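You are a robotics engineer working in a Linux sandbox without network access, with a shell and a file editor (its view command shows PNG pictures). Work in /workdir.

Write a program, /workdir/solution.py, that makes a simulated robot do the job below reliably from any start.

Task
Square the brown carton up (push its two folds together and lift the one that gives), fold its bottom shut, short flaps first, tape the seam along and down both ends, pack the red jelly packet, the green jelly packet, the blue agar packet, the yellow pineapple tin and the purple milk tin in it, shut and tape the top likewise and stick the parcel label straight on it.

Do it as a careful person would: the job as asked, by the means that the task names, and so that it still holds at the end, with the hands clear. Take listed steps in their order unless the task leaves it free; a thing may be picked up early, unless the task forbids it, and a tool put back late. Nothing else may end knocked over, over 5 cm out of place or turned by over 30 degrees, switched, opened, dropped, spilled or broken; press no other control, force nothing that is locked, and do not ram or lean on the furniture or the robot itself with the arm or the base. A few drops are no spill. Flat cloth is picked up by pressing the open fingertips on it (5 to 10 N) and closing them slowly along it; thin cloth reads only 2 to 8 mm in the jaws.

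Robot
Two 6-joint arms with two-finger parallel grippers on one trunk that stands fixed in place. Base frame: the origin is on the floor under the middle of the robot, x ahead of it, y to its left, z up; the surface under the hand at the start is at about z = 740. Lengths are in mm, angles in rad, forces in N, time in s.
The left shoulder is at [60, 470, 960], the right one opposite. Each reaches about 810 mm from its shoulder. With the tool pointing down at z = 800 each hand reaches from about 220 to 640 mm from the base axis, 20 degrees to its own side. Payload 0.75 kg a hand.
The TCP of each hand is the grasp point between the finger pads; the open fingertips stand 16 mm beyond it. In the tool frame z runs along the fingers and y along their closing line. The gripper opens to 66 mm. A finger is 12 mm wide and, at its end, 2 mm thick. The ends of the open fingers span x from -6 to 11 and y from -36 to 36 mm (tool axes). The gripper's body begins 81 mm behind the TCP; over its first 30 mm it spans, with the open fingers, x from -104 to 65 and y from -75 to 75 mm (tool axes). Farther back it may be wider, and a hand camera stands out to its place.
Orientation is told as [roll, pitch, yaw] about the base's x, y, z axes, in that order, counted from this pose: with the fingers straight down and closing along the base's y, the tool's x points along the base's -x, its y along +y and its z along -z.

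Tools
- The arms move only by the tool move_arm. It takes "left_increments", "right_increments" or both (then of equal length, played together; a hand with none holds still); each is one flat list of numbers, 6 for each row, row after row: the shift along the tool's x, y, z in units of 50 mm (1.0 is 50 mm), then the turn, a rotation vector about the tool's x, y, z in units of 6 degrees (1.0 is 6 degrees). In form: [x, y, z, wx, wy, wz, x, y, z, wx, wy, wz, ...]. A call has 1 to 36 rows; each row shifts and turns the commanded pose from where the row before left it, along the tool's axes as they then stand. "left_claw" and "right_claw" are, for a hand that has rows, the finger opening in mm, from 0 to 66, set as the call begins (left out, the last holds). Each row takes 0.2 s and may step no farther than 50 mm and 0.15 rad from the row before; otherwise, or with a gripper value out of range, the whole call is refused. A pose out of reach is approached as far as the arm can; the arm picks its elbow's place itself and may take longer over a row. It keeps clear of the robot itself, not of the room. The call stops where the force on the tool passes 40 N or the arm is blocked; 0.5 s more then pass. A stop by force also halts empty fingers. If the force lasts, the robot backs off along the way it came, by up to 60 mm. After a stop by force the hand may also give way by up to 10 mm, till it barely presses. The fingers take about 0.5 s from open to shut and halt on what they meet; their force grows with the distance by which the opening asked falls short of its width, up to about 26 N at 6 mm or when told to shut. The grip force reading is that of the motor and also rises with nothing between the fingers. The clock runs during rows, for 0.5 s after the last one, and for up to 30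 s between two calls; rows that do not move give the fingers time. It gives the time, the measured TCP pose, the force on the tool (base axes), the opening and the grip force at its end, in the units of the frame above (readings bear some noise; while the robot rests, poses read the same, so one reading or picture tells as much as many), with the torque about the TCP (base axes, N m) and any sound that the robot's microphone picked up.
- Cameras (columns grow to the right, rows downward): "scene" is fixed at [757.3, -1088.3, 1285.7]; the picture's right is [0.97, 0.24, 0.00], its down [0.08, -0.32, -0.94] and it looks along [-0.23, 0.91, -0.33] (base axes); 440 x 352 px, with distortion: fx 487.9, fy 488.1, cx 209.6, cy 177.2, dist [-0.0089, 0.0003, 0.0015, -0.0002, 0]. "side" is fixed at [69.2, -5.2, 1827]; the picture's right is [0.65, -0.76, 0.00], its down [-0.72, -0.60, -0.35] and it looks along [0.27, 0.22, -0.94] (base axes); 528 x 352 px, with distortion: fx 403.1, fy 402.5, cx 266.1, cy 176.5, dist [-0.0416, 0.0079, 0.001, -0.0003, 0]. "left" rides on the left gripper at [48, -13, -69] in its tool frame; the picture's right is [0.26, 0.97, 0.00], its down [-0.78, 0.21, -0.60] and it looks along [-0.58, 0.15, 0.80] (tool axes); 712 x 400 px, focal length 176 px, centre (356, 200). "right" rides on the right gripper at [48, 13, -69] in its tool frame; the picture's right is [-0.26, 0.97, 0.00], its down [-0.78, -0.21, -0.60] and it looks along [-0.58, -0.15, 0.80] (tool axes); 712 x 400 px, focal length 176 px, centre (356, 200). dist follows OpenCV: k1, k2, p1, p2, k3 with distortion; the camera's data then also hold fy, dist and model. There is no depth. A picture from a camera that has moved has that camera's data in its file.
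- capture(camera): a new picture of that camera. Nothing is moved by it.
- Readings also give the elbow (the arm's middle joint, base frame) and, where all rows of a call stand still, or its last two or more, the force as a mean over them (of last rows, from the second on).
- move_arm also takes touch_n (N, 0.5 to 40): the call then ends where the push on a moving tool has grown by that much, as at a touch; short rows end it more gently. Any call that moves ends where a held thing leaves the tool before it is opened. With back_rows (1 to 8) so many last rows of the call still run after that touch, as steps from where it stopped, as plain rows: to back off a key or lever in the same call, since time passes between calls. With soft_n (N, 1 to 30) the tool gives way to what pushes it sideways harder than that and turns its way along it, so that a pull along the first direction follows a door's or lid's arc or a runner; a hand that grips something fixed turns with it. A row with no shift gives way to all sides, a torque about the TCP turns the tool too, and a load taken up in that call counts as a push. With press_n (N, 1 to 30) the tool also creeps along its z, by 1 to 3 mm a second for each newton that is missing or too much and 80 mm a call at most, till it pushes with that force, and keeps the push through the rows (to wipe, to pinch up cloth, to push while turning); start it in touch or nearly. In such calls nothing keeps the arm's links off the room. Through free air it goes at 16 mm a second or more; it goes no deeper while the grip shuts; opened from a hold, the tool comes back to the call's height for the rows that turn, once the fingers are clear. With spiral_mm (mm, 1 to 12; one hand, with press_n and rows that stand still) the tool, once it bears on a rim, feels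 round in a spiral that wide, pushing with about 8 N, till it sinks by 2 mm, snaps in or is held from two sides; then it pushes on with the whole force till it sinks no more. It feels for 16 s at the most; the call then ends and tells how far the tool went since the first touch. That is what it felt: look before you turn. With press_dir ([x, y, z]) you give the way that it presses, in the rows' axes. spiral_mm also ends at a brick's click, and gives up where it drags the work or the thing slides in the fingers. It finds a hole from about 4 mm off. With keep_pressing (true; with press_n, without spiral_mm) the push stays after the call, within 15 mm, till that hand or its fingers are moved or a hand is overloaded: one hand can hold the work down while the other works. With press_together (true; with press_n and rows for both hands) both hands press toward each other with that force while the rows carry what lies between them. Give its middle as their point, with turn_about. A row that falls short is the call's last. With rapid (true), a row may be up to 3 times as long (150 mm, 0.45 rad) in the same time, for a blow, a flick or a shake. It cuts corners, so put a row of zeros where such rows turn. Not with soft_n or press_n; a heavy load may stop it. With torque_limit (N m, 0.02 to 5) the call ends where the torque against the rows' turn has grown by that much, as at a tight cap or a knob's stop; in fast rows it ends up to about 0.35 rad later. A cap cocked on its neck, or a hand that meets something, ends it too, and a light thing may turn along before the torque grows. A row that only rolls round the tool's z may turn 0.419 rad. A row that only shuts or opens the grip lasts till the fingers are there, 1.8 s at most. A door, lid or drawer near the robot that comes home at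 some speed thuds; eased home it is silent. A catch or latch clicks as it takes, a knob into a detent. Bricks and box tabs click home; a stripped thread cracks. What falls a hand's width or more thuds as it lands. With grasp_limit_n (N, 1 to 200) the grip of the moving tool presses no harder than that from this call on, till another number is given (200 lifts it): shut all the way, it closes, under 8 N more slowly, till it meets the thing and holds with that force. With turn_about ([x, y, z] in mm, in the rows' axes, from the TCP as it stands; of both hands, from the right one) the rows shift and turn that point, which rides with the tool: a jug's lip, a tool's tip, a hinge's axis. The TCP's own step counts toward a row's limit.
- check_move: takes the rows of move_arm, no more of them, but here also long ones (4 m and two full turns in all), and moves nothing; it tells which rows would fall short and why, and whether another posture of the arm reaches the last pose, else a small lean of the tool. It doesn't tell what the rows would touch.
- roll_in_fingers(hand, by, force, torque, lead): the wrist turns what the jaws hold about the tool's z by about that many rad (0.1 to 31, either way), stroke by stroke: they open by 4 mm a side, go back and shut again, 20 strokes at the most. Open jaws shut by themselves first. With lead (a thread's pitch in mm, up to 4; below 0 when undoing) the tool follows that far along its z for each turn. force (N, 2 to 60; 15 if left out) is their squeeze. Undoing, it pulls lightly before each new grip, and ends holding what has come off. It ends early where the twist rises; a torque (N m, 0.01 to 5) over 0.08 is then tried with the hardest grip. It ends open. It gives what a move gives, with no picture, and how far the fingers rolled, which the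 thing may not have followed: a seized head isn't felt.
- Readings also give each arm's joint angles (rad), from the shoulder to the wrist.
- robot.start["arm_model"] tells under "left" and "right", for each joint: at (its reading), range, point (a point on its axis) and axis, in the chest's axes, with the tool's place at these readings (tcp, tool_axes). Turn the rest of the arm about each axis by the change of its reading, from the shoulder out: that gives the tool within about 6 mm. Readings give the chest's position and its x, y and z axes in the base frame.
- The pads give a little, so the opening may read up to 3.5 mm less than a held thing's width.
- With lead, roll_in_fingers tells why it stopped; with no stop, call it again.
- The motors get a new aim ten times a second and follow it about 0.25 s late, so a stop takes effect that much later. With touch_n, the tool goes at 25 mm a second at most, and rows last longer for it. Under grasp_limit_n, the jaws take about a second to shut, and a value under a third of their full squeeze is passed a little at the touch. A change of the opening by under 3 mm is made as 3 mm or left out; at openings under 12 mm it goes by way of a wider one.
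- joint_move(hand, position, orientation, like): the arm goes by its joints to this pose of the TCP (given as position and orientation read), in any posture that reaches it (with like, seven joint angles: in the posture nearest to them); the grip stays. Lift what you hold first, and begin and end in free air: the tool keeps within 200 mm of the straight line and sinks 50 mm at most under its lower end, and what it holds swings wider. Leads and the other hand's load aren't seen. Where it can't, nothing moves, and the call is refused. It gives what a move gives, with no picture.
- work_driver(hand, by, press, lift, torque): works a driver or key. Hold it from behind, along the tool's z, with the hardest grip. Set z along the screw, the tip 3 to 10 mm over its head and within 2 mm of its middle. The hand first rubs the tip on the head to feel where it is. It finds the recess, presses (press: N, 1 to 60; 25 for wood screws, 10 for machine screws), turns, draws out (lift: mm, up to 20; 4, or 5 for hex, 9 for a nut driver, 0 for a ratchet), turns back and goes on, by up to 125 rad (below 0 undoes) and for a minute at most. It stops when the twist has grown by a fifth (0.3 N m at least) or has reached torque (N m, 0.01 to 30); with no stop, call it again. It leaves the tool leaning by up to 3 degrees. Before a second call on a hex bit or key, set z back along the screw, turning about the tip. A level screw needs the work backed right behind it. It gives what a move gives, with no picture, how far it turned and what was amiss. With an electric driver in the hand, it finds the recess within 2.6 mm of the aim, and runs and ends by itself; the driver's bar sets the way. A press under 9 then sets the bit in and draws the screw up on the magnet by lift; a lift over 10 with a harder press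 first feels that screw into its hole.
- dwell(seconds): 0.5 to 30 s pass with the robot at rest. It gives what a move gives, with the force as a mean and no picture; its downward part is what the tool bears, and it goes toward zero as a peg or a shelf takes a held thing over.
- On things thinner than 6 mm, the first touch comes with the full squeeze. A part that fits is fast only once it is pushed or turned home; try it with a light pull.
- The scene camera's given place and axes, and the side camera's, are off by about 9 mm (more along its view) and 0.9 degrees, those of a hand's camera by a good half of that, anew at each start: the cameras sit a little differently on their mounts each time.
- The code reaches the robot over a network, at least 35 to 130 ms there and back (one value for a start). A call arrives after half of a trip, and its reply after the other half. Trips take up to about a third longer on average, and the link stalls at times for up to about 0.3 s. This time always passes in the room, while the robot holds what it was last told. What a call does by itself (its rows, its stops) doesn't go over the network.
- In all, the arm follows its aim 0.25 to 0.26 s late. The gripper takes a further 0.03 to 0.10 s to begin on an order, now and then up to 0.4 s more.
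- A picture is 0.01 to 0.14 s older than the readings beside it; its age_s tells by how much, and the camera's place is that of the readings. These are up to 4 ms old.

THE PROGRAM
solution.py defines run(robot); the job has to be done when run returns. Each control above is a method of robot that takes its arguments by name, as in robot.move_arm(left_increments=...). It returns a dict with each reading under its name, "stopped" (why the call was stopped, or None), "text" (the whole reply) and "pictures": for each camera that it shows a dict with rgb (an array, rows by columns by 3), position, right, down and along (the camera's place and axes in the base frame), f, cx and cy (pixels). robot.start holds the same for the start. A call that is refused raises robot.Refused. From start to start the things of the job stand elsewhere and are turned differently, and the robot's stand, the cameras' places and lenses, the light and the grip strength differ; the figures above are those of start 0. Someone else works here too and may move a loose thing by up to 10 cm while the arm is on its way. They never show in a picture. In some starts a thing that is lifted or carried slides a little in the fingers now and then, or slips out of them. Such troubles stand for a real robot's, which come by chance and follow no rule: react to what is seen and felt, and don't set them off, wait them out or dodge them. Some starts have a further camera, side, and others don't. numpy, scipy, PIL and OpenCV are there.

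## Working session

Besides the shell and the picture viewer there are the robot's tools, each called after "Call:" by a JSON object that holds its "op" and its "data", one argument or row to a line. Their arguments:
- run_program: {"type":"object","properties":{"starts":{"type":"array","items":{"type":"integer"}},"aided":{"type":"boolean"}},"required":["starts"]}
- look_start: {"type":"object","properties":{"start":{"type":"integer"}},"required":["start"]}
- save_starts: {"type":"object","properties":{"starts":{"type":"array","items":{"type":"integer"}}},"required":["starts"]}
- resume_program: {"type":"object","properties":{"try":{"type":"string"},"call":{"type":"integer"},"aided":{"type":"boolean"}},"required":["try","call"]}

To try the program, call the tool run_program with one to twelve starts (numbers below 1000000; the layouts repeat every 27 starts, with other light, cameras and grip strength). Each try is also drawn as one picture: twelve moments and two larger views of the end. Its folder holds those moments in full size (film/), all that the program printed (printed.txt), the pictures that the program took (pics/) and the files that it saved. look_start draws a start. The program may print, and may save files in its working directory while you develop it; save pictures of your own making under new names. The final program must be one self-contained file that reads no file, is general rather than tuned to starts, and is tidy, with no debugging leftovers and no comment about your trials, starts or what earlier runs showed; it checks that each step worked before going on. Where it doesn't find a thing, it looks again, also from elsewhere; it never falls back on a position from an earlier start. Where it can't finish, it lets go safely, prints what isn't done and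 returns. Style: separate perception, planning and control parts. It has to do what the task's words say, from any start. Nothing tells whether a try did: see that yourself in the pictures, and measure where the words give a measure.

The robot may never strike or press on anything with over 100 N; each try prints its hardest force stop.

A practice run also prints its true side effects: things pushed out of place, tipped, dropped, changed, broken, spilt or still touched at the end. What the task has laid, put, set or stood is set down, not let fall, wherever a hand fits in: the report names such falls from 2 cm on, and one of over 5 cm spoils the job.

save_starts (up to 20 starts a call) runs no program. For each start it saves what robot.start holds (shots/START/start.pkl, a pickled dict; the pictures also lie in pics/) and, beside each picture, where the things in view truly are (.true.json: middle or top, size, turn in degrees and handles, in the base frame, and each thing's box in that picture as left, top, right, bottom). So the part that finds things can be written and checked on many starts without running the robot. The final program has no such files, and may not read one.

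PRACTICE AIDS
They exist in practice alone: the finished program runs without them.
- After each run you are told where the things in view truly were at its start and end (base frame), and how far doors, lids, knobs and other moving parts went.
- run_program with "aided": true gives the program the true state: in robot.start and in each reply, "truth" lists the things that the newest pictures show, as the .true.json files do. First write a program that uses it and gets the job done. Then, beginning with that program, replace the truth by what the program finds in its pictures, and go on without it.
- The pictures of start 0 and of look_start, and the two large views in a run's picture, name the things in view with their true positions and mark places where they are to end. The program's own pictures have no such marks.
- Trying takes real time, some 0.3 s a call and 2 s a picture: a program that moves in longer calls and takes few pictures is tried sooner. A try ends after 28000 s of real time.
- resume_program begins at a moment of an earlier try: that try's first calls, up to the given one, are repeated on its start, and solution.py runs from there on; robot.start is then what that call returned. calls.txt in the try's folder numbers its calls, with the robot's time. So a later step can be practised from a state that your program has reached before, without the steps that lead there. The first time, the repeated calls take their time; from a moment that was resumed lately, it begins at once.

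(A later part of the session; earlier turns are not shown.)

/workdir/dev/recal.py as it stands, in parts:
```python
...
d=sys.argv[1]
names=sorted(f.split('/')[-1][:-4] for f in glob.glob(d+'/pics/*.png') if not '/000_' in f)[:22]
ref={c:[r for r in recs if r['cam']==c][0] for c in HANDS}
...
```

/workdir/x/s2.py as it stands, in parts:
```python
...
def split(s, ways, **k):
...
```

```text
truly, at the start (base frame, mm): brown carton middle [478.0, 160.0, 742.0], turned -92.0 degrees; red jelly packet middle [360.0, 412.0, 755.0], turned -109.0 degrees; brown carton inside top [438.0, 161.0, 818.0], turned -92.0 degrees; green jelly packet middle [450.0, 412.0, 755.0], turned -94.0 degrees; blue agar packet middle [479.0, 533.0, 752.0], turned -90.0 degrees; yellow pineapple tin middle [376.0, 522.0, 758.0], turned -59.0 degrees; purple milk tin middle [443.0, -298.0, 757.0], turned -117.0 degrees; parcel label middle [641.0, 482.0, 815.0], turned -107.0 degrees; brown carton left bottom flap middle [399.0, 193.0, 748.0], turned to 0.0 degrees (shut 90.0, open 0.0); label feeder middle [666.0, 474.0, 777.0], turned -107.0 degrees; brown carton front bottom flap middle [394.0, 163.0, 742.0], turned to 0.0 degrees (shut 90.0, open 0.0); brown carton left wall middle [479.0, 190.0, 748.0], turned to 2.0 degrees (shut 90.0, open 0.0)
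truly, at the end (base frame, mm): brown carton middle [454.0, 70.0, 787.0], turned -50.0 degrees; red jelly packet middle [466.0, -5.0, 762.0], turned -50.0 degrees; brown carton inside top [395.0, 20.0, 748.0], turned -50.0 degrees; green jelly packet middle [410.0, -54.0, 762.0], turned -51.0 degrees; blue agar packet middle [334.0, 46.0, 759.0], turned -50.0 degrees; yellow pineapple tin middle [383.0, 93.0, 765.0], turned -31.0 degrees; purple milk tin middle [413.0, 39.0, 760.0], turned -100.0 degrees; parcel label middle [374.0, -2.0, 835.0], turned -140.0 degrees; red tape gun middle [494.0, -184.0, 769.0], turned 10.0 degrees; brown carton left top flap middle [354.0, 71.0, 829.0], turned to 90.0 degrees (shut 90.0, open 0.0); brown carton left wall middle [328.0, 99.0, 787.0], turned to 87.4 degrees (shut 90.0, open 0.0); label feeder middle [666.0, 474.0, 777.0], turned -107.0 degrees; brown carton front top flap middle [425.0, 45.0, 833.0], turned to 90.3 degrees (shut 90.0, open 0.0); brown carton right top flap middle [440.0, -36.0, 829.0], turned to 90.0 degrees (shut 90.0, open 0.0); brown carton right wall middle [466.0, -64.0, 787.0], turned to 87.4 degrees (shut 90.0, open 0.0); brown carton back top flap middle [370.0, -10.0, 833.0], turned to 90.3 degrees (shut 90.0, open 0.0)
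truly, parts that move: brown carton left bottom flap turns from 90 (shut) to 0 (open) degrees: 0 at the start, -0.7 to 172 on the way, 89.7 at the end; brown carton front bottom flap turns from 90 (shut) to 0 (open) degrees: 0 at the start, -0.7 to 90.5 on the way, 90.1 at the end; brown carton left wall turns from 90 (shut) to 0 (open) degrees: 2 at the start, 2 to 135 on the way, 87.4 at the end; brown carton left top flap turns from 90 (shut) to 0 (open) degrees: 0 at the start, -72.4 to 112.9 on the way, 90 at the end; brown carton front top flap turns from 90 (shut) to 0 (open) degrees: 0 at the start, -72.9 to 90.5 on the way, 90.3 at the end; brown carton back wall turns from 90 (shut) to 0 (open) degrees: 178 at the start, 45 to 178 on the way, 92.6 at the end; brown carton back bottom flap turns from 90 (shut) to 0 (open) degrees: 0 at the start, -1 to 90.5 on the way, 90 at the end; brown carton right wall turns from 90 (shut) to 0 (open) degrees: 2 at the start, 2 to 90.5 on the way, 87.4 at the end
The box is packed, taped and labelled.

start 1084: the program ran to its end; ended at 970 s after 408 calls; force stops 0; side effects: none; picture: runs/180_start1084/film.png
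truly, at the start (base frame, mm): brown carton middle [482.0, -19.0, 742.0], turned -80.0 degrees; red jelly packet middle [306.0, 181.0, 755.0], turned -79.0 degrees; brown carton inside top [443.0, -26.0, 818.0], turned -80.0 degrees; green jelly packet middle [397.0, 225.0, 755.0], turned -103.0 degrees; blue agar packet middle [428.0, 332.0, 752.0], turned -68.0 degrees; yellow pineapple tin middle [312.0, 337.0, 758.0], turned -91.0 degrees; purple milk tin middle [370.0, -501.0, 757.0], turned -76.0 degrees; parcel label middle [577.0, 294.0, 815.0], turned -110.0 degrees; brown carton front bottom flap middle [399.0, -33.0, 742.0], turned to 0.0 degrees (shut 90.0, open 0.0); brown carton left bottom flap middle [398.0, -3.0, 748.0], turned to 0.0 degrees (shut 90.0, open 0.0); brown carton back bottom flap middle [424.0, -181.0, 751.0], turned to 0.0 degrees (shut 90.0, open 0.0); label feeder middle [602.0, 286.0, 777.0], turned -110.0 degrees; brown carton right bottom flap middle [433.0, -210.0, 744.0], turned to -0.0 degrees (shut 90.0, open 0.0); brown carton left wall middle [477.0, 11.0, 748.0], turned to 2.0 degrees (shut 90.0, open 0.0); brown carton back wall middle [507.0, -167.0, 751.0], turned to 178.0 degrees (shut 90.0, open 0.0); brown carton left top flap middle [556.0, 24.0, 748.0], turned to 0.0 degrees (shut 90.0, open 0.0)
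truly, at the end (base frame, mm): brown carton middle [452.0, 53.0, 787.0], turned -52.0 degrees; red jelly packet middle [459.0, -18.0, 762.0], turned -52.0 degrees; brown carton inside top [392.0, 5.0, 748.0], turned -52.0 degrees; green jelly packet middle [399.0, -66.0, 762.0], turned -53.0 degrees; blue agar packet middle [327.0, 33.0, 759.0], turned -51.0 degrees; yellow pineapple tin middle [382.0, 79.0, 765.0], turned -64.0 degrees; purple milk tin middle [406.0, 21.0, 760.0], turned -67.0 degrees; parcel label middle [370.0, -16.0, 835.0], turned -142.0 degrees; red tape gun middle [443.0, -370.0, 769.0], turned 10.0 degrees; label feeder middle [602.0, 286.0, 777.0], turned -110.0 degrees; brown carton right top flap middle [435.0, -52.0, 829.0], turned to 90.0 degrees (shut 90.0, open 0.0); brown carton left top flap middle [352.0, 58.0, 829.0], turned to 90.0 degrees (shut 90.0, open 0.0); brown carton right wall middle [460.0, -81.0, 787.0], turned to 87.4 degrees (shut 90.0, open 0.0); brown carton left wall middle [328.0, 87.0, 787.0], turned to 87.4 degrees (shut 90.0, open 0.0); brown carton front top flap middle [422.0, 29.0, 833.0], turned to 90.3 degrees (shut 90.0, open 0.0); brown carton back top flap middle [365.0, -24.0, 833.0], turned to 90.3 degrees (shut 90.0, open 0.0)
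truly, parts that move: brown carton front bottom flap turns from 90 (shut) to 0 (open) degrees: 0 at the start, -1.4 to 90.5 on the way, 90.1 at the end; brown carton left bottom flap turns from 90 (shut) to 0 (open) degrees: 0 at the start, -0.6 to 172 on the way, 89.7 at the end; brown carton back bottom flap turns from 90 (shut) to 0 (open) degrees: 0 at the start, -1.5 to 90.6 on the way, 90 at the end; brown carton right bottom flap turns from 90 (shut) to 0 (open) degrees: -0 at the start, -1.9 to 172 on the way, 89.7 at the end; brown carton left wall turns from 90 (shut) to 0 (open) degrees: 2 at the start, 2 to 135 on the way, 87.4 at the end; brown carton back wall turns from 90 (shut) to 0 (open) degrees: 178 at the start, 45 to 178 on the way, 92.6 at the end; brown carton left top flap turns from 90 (shut) to 0 (open) degrees: 0 at the start, -75.2 to 117.5 on the way, 90 at the end; brown carton back top flap turns from 90 (shut) to 0 (open) degrees: 0 at the start, -81.4 to 90.3 on the way, 90.3 at the end
The box is packed, taped and labelled.

start 1085: the program ran to its end; ended at 996 s after 438 calls; force stops 0; side effects: none; picture: runs/180_start1085/film.png
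truly, at the start (base frame, mm): red jelly packet middle [342.0, 278.0, 755.0], turned -88.0 degrees; brown carton inside top [447.0, 3.0, 818.0], turned -91.0 degrees; green jelly packet middle [411.0, 265.0, 755.0], turned -89.0 degrees; blue agar packet middle [434.0, 377.0, 752.0], turned -83.0 degrees; yellow pineapple tin middle [330.0, 401.0, 758.0], turned -116.0 degrees; purple milk tin middle [351.0, -435.0, 757.0], turned -80.0 degrees; parcel label middle [560.0, 298.0, 815.0], turned -104.0 degrees; brown carton back bottom flap middle [400.0, -146.0, 751.0], turned to 0.0 degrees (shut 90.0, open 0.0); brown carton front bottom flap middle [402.0, 3.0, 742.0], turned to 0.0 degrees (shut 90.0, open 0.0); brown carton left bottom flap middle [407.0, 33.0, 748.0], turned to 0.0 degrees (shut 90.0, open 0.0); brown carton right bottom flap middle [404.0, -177.0, 744.0], turned to -0.0 degrees (shut 90.0, open 0.0); brown carton back wall middle [484.0, -148.0, 751.0], turned to 178.0 degrees (shut 90.0, open 0.0); brown carton left wall middle [487.0, 32.0, 748.0], turned to 2.0 degrees (shut 90.0, open 0.0); brown carton right wall middle [484.0, -178.0, 744.0], turned to 2.0 degrees (shut 90.0, open 0.0); brown carton back top flap middle [568.0, -149.0, 751.0], turned to 0.0 degrees (shut 90.0, open 0.0); brown carton front top flap middle [570.0, 1.0, 742.0], turned to 0.0 degrees (shut 90.0, open 0.0)
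truly, at the end (base frame, mm): brown carton middle [455.0, 76.0, 787.0], turned -49.0 degrees; red jelly packet middle [463.0, 3.0, 762.0], turned -48.0 degrees; brown carton inside top [397.0, 25.0, 748.0], turned -49.0 degrees; green jelly packet middle [410.0, -49.0, 762.0], turned -50.0 degrees; blue agar packet middle [335.0, 50.0, 759.0], turned -49.0 degrees; yellow pineapple tin middle [381.0, 99.0, 765.0], turned -85.0 degrees; purple milk tin middle [413.0, 44.0, 760.0], turned -105.0 degrees; parcel label middle [380.0, 7.0, 836.0], turned -138.0 degrees; red tape gun middle [449.0, -329.0, 769.0], turned 1.0 degrees; label feeder middle [585.0, 292.0, 777.0], turned -104.0 degrees; brown carton left top flap middle [355.0, 75.0, 829.0], turned to 90.0 degrees (shut 90.0, open 0.0); brown carton left wall middle [328.0, 103.0, 787.0], turned to 87.4 degrees (shut 90.0, open 0.0); brown carton front top flap middle [426.0, 51.0, 833.0], turned to 90.3 degrees (shut 90.0, open 0.0); brown carton right top flap middle [444.0, -30.0, 829.0], turned to 90.0 degrees (shut 90.0, open 0.0); brown carton right wall middle [470.0, -58.0, 787.0], turned to 87.4 degrees (shut 90.0, open 0.0); brown carton back top flap middle [373.0, -5.0, 833.0], turned to 90.3 degrees (shut 90.0, open 0.0)
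truly, parts that move: brown carton back bottom flap turns from 90 (shut) to 0 (open) degrees: 0 at the start, -1.5 to 90.6 on the way, 90 at the end; brown carton front bottom flap turns from 90 (shut) to 0 (open) degrees: 0 at the start, -1.4 to 90.5 on the way, 90.1 at the end; brown carton left bottom flap turns from 90 (shut) to 0 (open) degrees: 0 at the start, -1.7 to 172 on the way, 89.7 at the end; brown carton right bottom flap turns from 90 (shut) to 0 (open) degrees: -0 at the start, -1.7 to 172 on the way, 89.7 at the end; brown carton back wall turns from 90 (shut) to 0 (open) degrees: 178 at the start, 45 to 178 on the way, 92.6 at the end; brown carton left wall turns from 90 (shut) to 0 (open) degrees: 2 at the start, 2 to 135 on the way, 87.4 at the end; brown carton right wall turns from 90 (shut) to 0 (open) degrees: 2 at the start, 2 to 135 on the way, 87.4 at the end; brown carton back top flap turns from 90 (shut) to 0 (open) degrees: 0 at the start, -80.5 to 90.3 on the way, 90.3 at the end
The box is packed, taped and labelled.
```

```bash
cd /workdir && python3 dev/ends.py 180; ls runs/180_start1085 runs/180_start1085/film; ls runs/180_start1085/pics | wc -l; cat dev/ends.py
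```

```text
runs/180_start1085:
calls.txt
film
film.png
pics
printed.txt
solution.py

runs/180_start1085/film:
00_0s.png
01_43s.png
02_74s.png
03_118s.png
04_175s.png
05_225s.png
06_331s.png
07_413s.png
08_573s.png
09_795s.png
10_885s.png
11_996s.png
228
"""ends.py RUN: the last hand pictures of the finished box, one per start."""
import sys,glob,cv2,numpy as np
ims=[]
for d in sorted(glob.glob(f'/workdir/runs/{int(sys.argv[1]):03d}_*')):
    f=sorted(glob.glob(d+'/pics/*_right.png'),key=lambda f:int(f.split('/')[-1].split('_')[0]))[-1]
    im=cv2.resize(cv2.imread(f)[0:190,200:500],None,fx=1.1,fy=1.1); cv2.putText(im,d.split('start')[1],(5,20),0,0.7,(0,255,0),2); ims.append(im)
while len(ims)%4: ims.append(ims[0]*0)
cv2.imwrite('/workdir/view/m.png',np.vstack([np.hstack(ims[i:i+4]) for i in range(0,len(ims),4)]))
```

View /workdir/view/m.png

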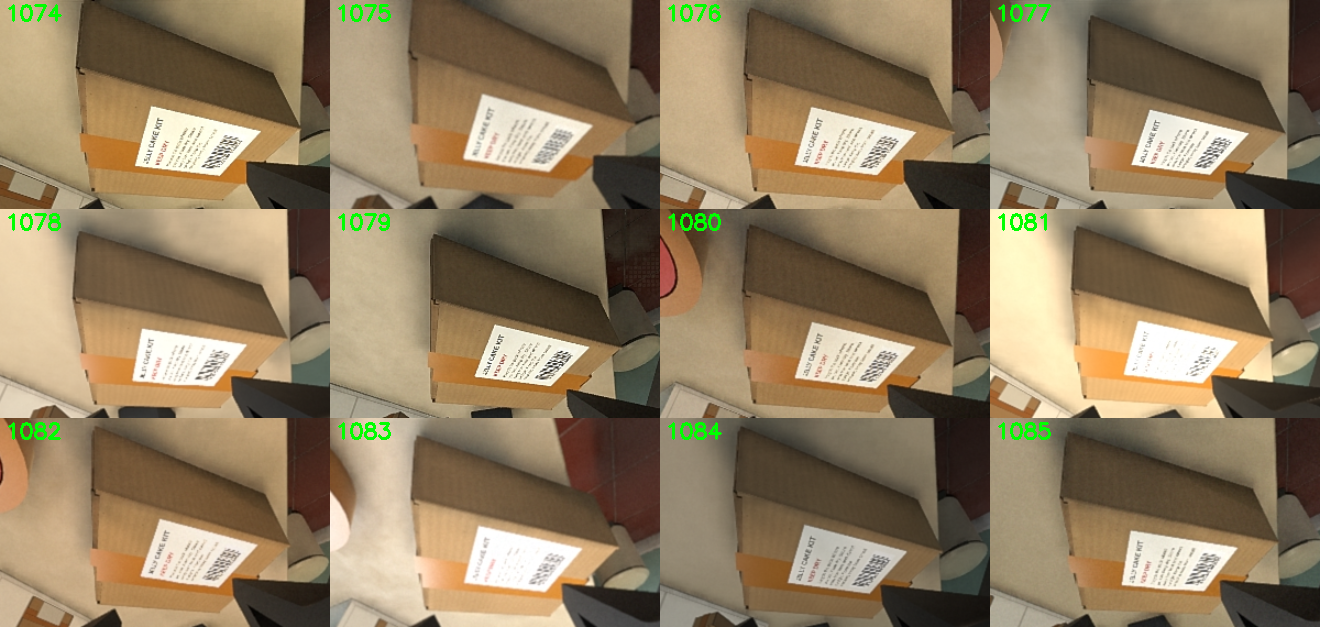

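View /workdir/runs/180_start1085/film.png

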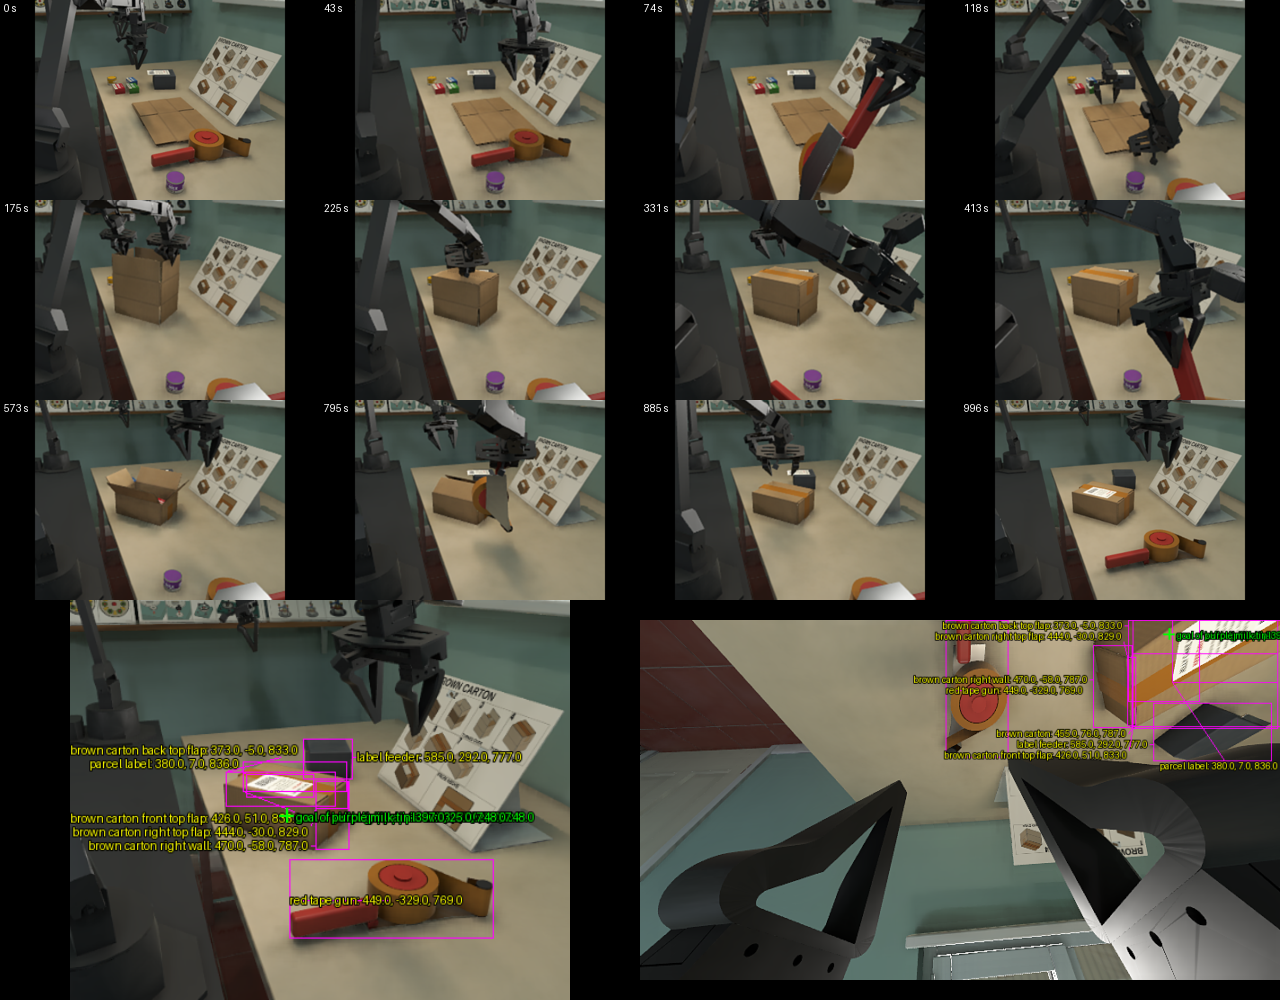

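```bash
cd /workdir && cat dev/calls.sh; head -c 1500 runs/180_start1085/calls.txt; echo; ls runs/180_start1085/pics | tr '\n' ' ' | head -c 2500; ls dev
```

```text
#!/bin/bash
cut -d' ' -f1,2,4 $1/calls.txt | sed -n $2p | sed 's/move_arm/m/; s/capture/c/; s/joint_move/J/; s/dwell/d/' | tr '\n' ';'; echo
1 1.2 s joint_move
2 2.7 s joint_move
3 4.0 s move_arm
4 4.1 s capture
5 4.1 s capture
6 6.5 s move_arm
7 6.5 s capture
8 6.6 s capture
9 9.8 s move_arm
10 9.8 s capture
11 9.8 s capture
12 12.7 s move_arm
13 12.7 s capture
14 12.8 s capture
15 17.1 s move_arm
16 17.2 s capture
17 17.2 s capture
18 21.2 s move_arm
19 21.3 s capture
20 21.3 s capture
21 24.7 s move_arm
22 24.8 s capture
23 24.8 s capture
24 28.2 s move_arm
25 28.2 s capture
26 28.3 s capture
27 32.5 s move_arm
28 32.5 s capture
29 32.5 s capture
30 37.5 s move_arm
31 37.6 s capture
32 37.6 s capture
33 42.9 s move_arm
34 42.9 s capture
35 42.9 s capture
36 53.6 s move_arm
37 56.0 s move_arm
38 56.0 s capture
39 58.2 s move_arm
40 59.9 s move_arm
41 64.1 s move_arm
42 68.5 s move_arm
43 69.6 s move_arm
44 71.0 s move_arm
45 74.2 s move_arm
46 76.9 s move_arm
47 82.1 s move_arm
48 83.5 s move_arm
49 84.7 s move_arm
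50 86.9 s move_arm
51 86.9 s capture
52 90.8 s move_arm
53 94.1 s move_arm
54 94.2 s capture
55 94.2 s capture
56 98.7 s move_arm
57 100.7 s move_arm
58 103.1 s move_arm
59 104.7 s move_arm
60 107.6 s move_arm
61 107.7 s capture
62 107.7 s capture
63 111.6 s move_arm
64 113.2 s move_arm
65 115.3 s move_arm
66 117.1 s move_arm
67 118.2 s move_arm
68 121.8 s move_arm
69 122.8 s move_arm
70 123.7 s move_arm
71 124.7 s move_arm
72 125.6 s move_arm
73 129.2 s move_arm
74 136.2 s move_arm
75 142.0 s move_arm
76 145.0 s move_arm
77 145.0 s capture
78 145.1 s capture
79 150.8 s move_arm
80 153.0 s move_arm
81
000_left.json 000_left.png 000_right.json 000_right.png 000_scene.json 000_scene.png 000_side.json 000_side.png 004_left.json 004_left.png 005_right.json 005_right.png 008_left.json 008_left.png 009_right.json 009_right.png 011_left.json 011_left.png 012_right.json 012_right.png 015_left.json 015_left.png 016_right.json 016_right.png 018_left.json 018_left.png 019_right.json 019_right.png 022_left.json 022_left.png 023_right.json 023_right.png 025_left.json 025_left.png 026_right.json 026_right.png 029_left.json 029_left.png 030_right.json 030_right.png 032_left.json 032_left.png 033_right.json 033_right.png 036_left.json 036_left.png 037_right.json 037_right.png 040_left.json 040_left.png 041_right.json 041_right.png 045_right.json 045_right.png 062_right.json 062_right.png 066_left.json 066_left.png 067_right.json 067_right.png 075_left.json 075_left.png 076_right.json 076_right.png 096_left.json 096_left.png 097_right.json 097_right.png 115_left.json 115_left.png 116_right.json 116_right.png 125_left.json 125_left.png 126_right.json 126_right.png 135_left.json 135_left.png 136_right.json 136_right.png 138_right.json 138_right.png 149_left.json 149_left.png 151_left.json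 151_left.png 181_right.json 181_right.png 183_right.json 183_right.png 185_right.json 185_right.png 187_right.json 187_right.png 190_right.json 190_right.png 192_right.json 192_right.png 204_right.json 204_right.png 206_right.json 206_right.png 208_right.json 208_right.png 210_right.json 210_right.png 213_right.json 213_right.png 215_right.json 215_right.png 229_right.json 229_right.png 232_left.json 232_left.png 233_right.json 233_right.png 235_left.json 235_left.png 236_right.json 236_right.png 248_left.json 248_left.png 249_right.json 249_right.png 259_left.json 259_left.png 260_right.json 260_right.png 269_left.json 269_left.png 270_right.json 270_right.png 272_left.json 272_left.png 278_right.json 278_right.png 285_left.json 285_left.png 287_left.json 287_left.png 299_left.json 299_left.png 301_left.json 301_left.png 302_right.json 302_right.png 304_left.json 304_left.png 305_right.json 305_right.png 307_left.json 307_left.png 308_right.json 308_right.png 310_left.json 310_left.png 311_right.json 311_right.png 313_left.json 313_left.png 314_right.json 314_right.png 316_left.json 316_left.png 317_right.json 317_right.png 319_left.json 319_left.png 326_right.json 326_right.png 332_left.json 332_left.png 334_left.json 334_left.png 341_right.json 341_right.png 347_left.json 347_left.pngbuild.sh
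calls.sh
dry.py
dryjob.py
ed.py
ends.py
go.sh
harness.py
laystat.py
lg.sh
lib.py
recal.py
roller.py
sq.py
survey.py
tapestat.py
tapestat2.py
x.sh
```

```bash
cd /workdir && for s in 1080 1082 1084 1085; do echo $s; awk '{c=($4=="capture")?"c":(($4=="joint_move")?"J":(($4=="dwell")?"d":"m")); printf "%s", c; if ($1%50==0) printf "|%d:%ds|", $1, $2}' runs/180_start$s/calls.txt; echo; done
```

```text
1080
JJmccmccmccmccmccmccmccmccmccmccmccmmcmmmmmmmmmmmm|50:89s|cmmccmmmmmccmmmmmmmmmmmmmmmccmmmmmmmmmmmmmmccmmmmm|100:210s|mccmmmdmmccmcmmmmmmmmcmcmmmmmmmmmmmmmmmmmmmmmmmmmc|150:354s|cmccmmmmmmmmmmccmmmmmmmmccmmmmmmmccmcmmmmmcmmmmmcm|200:476s|cmmmmmcmmmmmcmcmmmmmcmmmmmcmcmmmmmcmmmmmcmcmmmmmcm|250:581s|mmmmcmccmmmmmmmcmcmmmmdmmccmcmmmmmmmmcmcmmmmmmmmmm|300:725s|mmmmmmmmmmmmmmmccmccmmcmmmmmmmmmmmmcmmccmmcmJmmmmm|350:846s|mmmmmmmmcmJm
1082
JJmccmccmccmccmccmccmccmccmccmccmccmmcmmmmmmmmmmmm|50:88s|cmmccmmmmmccmmmmmmmmmmmmmccmmmmmmJmJmccmccmccmccmc|100:188s|cmccmccmmmmmmmmmmmmmmccmmmmmmccmmmdmmccmcmmmmmmmmc|150:312s|mcmmmmmmmmmmmmmmmmmmmmmmmmmccmccmmmmmmmmmmccmmmmmm|200:452s|mmccmmmmmmmccmcmmmmmcmmmmmcmcmmmmmcmmmmmcmcmmmmmcm|250:569s|mmmmcmcmmmmmcmmmmmcmcmmmmmcmmmmmcmccmmmccmmmmmmmcm|300:688s|cmmmmdmmccmcmmmmmmmmcmcmmmmmmmmmmmmmmmmmmmmmmmmmcc|350:829s|mccmmcmmmmmmmmmmmmcmmccmmcmJmmmmmmmmmmmmmcmJm
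1084
JJmccmccmccmccmccmccmccmccmccmccmccmmcmmmmmmmmmmmm|50:87s|cmmccmmmmmccmmmmmmmmmmmmmccmmmmmmmmmmmmmmccmmmmmmc|100:206s|cmmmdmmccmcmmmmmmmmcmcmmmmmmmmmmmmmmmmmmmmmmmmmccm|150:348s|ccmmmmmmmmmmccmmmmmmmmccmmmmmmmccmcmmmmmcmmmmmcmcm|200:463s|mmmmcmmmmmcmcmmmmmcmmmmmcmcmmmmmcmmmmmcmcmmmmmcmmm|250:562s|mmcmccmmmccmmmmmmmcmcmmmmdmmccmcmmmmmmmmcmcmmmmmmm|300:707s|mmmmmmmmmmmmmmJmJmcmcmcmcmcmcmmmmmmmmmmmmmJmJmcmmm|350:832s|mmmmmmmmmcmccmccmmcmmmmmmmmmmmmcmmccmmcmJmmmmmmmmm|400:946s|mmmmcmJm
1085
JJmccmccmccmccmccmccmccmccmccmccmccmmcmmmmmmmmmmmm|50:86s|cmmccmmmmmccmmmmmmmmmmmmmmccmmmmmmmmmmmmmmccmmmmmm|100:207s|ccmmmdmmccmcmmmmmmmmcmcmmmmmmmmmmmmmmmmmmmmmJmJmcm|150:342s|cmcmcmcmcmmmmmmJmJmcmcmcmcmcmcmmmmmmmmmmmmcmccmccm|200:442s|mmmmmmmmmccmmmmmmmmccmmmmmmmccmcmmmmmcmmmmmcmcmmmm|250:563s|mmJmJmcmccmccmccmccmccmccmcmmmmmcmmmmmcmcmmmmmcmmm|300:643s|mmcmcmmmmmcmmmmmcmcmmmmmcmmmmmcmccmmmmmmmcmcmmmmdm|350:764s|mccmcmmmmmmmmcmcmmmmmmmmmmmmmmmmmmmmmmmmmccmccmmcm|400:897s|mmmmmmmmmmmcmmccmmcmJmmmmmmmmmmmmmcmJm
```

```bash
cd /workdir && cat > dev/callpics.py <<'E'
"""callpics.py RUNDIR a b [scale]: montage of the pictures taken in calls a..b."""
import sys,glob,cv2,numpy as np
d,a,b=sys.argv[1],int(sys.argv[2]),int(sys.argv[3]); s=float(sys.argv[4]) if len(sys.argv)>4 else 0.46
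caps=[(int(l.split()[0]),l.split()[1]) for l in open(d+'/calls.txt') if 'capture' in l]
fs=sorted([f for f in glob.glob(d+'/pics/*.png') if not f.split('/')[-1].startswith('000')],key=lambda f:int(f.split('/')[-1].split('_')[0]))
assert len(fs)==len(caps),(len(fs),len(caps))
ims=[]
for (n,t),f in zip(caps,fs):
    if a<=n<=b:
        im=cv2.resize(cv2.imread(f),None,fx=s,fy=s,interpolation=cv2.INTER_AREA); cv2.putText(im,f'{n} {t}s '+f.split('_')[-1][0],(5,16),0,0.5,(0,255,0),2); ims.append(im)
k=max(1,int(1330//ims[0].shape[1]))
while len(ims)%k: ims.append(ims[0]*0)
cv2.imwrite('/workdir/view/m.png',np.vstack([np.hstack(ims[i:i+k]) for i in range(0,len(ims),k)]))
E
python3 dev/callpics.py runs/180_start1084 285 370; dev/calls.sh runs/180_start1084 288,362; cp view/m.png view/a.png;  python3 dev/callpics.py runs/180_start1085 118 200; dev/calls.sh runs/180_start1085 118,200
```

```text
288 670.3 m;289 676.2 m;290 678.4 m;291 678.4 c;292 680.6 m;293 680.7 c;294 682.9 m;295 689.9 m;296 696.5 m;297 698.8 m;298 701.4 m;299 705.2 m;300 707.1 m;301 708.4 m;302 712.8 m;303 720.5 m;304 722.5 m;305 725.7 m;306 727.0 m;307 734.8 m;308 736.4 m;309 741.9 m;310 745.5 m;311 747.3 m;312 751.9 m;313 753.3 m;314 754.8 m;315 756.6 J;316 758.7 m;317 760.3 J;318 762.5 m;319 762.5 c;320 764.3 m;321 764.3 c;322 766.1 m;323 766.2 c;324 768.7 m;325 768.8 c;326 770.5 m;327 770.6 c;328 772.4 m;329 772.4 c;330 783.6 m;331 785.4 m;332 789.2 m;333 793.7 m;334 794.9 m;335 796.5 m;336 800.8 m;337 805.9 m;338 810.6 m;339 812.0 m;340 813.1 m;341 814.7 m;342 816.3 m;343 817.4 J;344 820.3 m;345 821.9 J;346 825.0 m;347 825.1 c;348 827.4 m;349 829.2 m;350 832.9 m;351 837.1 m;352 838.3 m;353 839.6 m;354 842.0 m;355 844.7 m;356 849.8 m;357 851.2 m;358 852.4 m;359 854.5 m;360 854.5 c;361 859.3 m;362 859.3 c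;
118 249.9 m;119 255.3 m;120 257.4 m;121 257.5 c;122 259.6 m;123 259.7 c;124 261.7 m;125 268.7 m;126 275.1 m;127 277.4 m;128 280.0 m;129 283.5 m;130 285.5 m;131 286.6 m;132 290.8 m;133 298.6 m;134 300.5 m;135 303.5 m;136 304.9 m;137 312.6 m;138 314.4 m;139 320.1 m;140 323.7 m;141 325.5 m;142 331.1 m;143 332.4 m;144 334.1 m;145 335.7 J;146 337.2 m;147 338.7 J;148 340.8 m;149 340.9 c;150 342.7 m;151 342.7 c;152 344.5 m;153 344.5 c;154 347.1 m;155 347.1 c;156 348.9 m;157 348.9 c;158 350.7 m;159 350.8 c;160 362.4 m;161 364.1 m;162 368.1 m;163 370.4 m;164 371.8 m;165 373.3 m;166 374.3 J;167 377.3 m;168 378.8 J;169 381.0 m;170 381.0 c;171 382.8 m;172 382.8 c;173 384.6 m;174 384.6 c;175 387.2 m;176 387.3 c;177 389.0 m;178 389.1 c;179 390.8 m;180 390.9 c;181 403.0 m;182 404.7 m;183 408.7 m;184 413.3 m;185 414.4 m;186 417.8 m;187 420.1 m;188 422.8 m;189 428.0 m;190 429.4 m;191 430.5 m;192 432.7 m;193 432.7 c;194 437.5 m;195 437.6 c;196 437.6 c;197 439.6 m;198 439.7 c;199 439.7 c;200 442.5 m;
```

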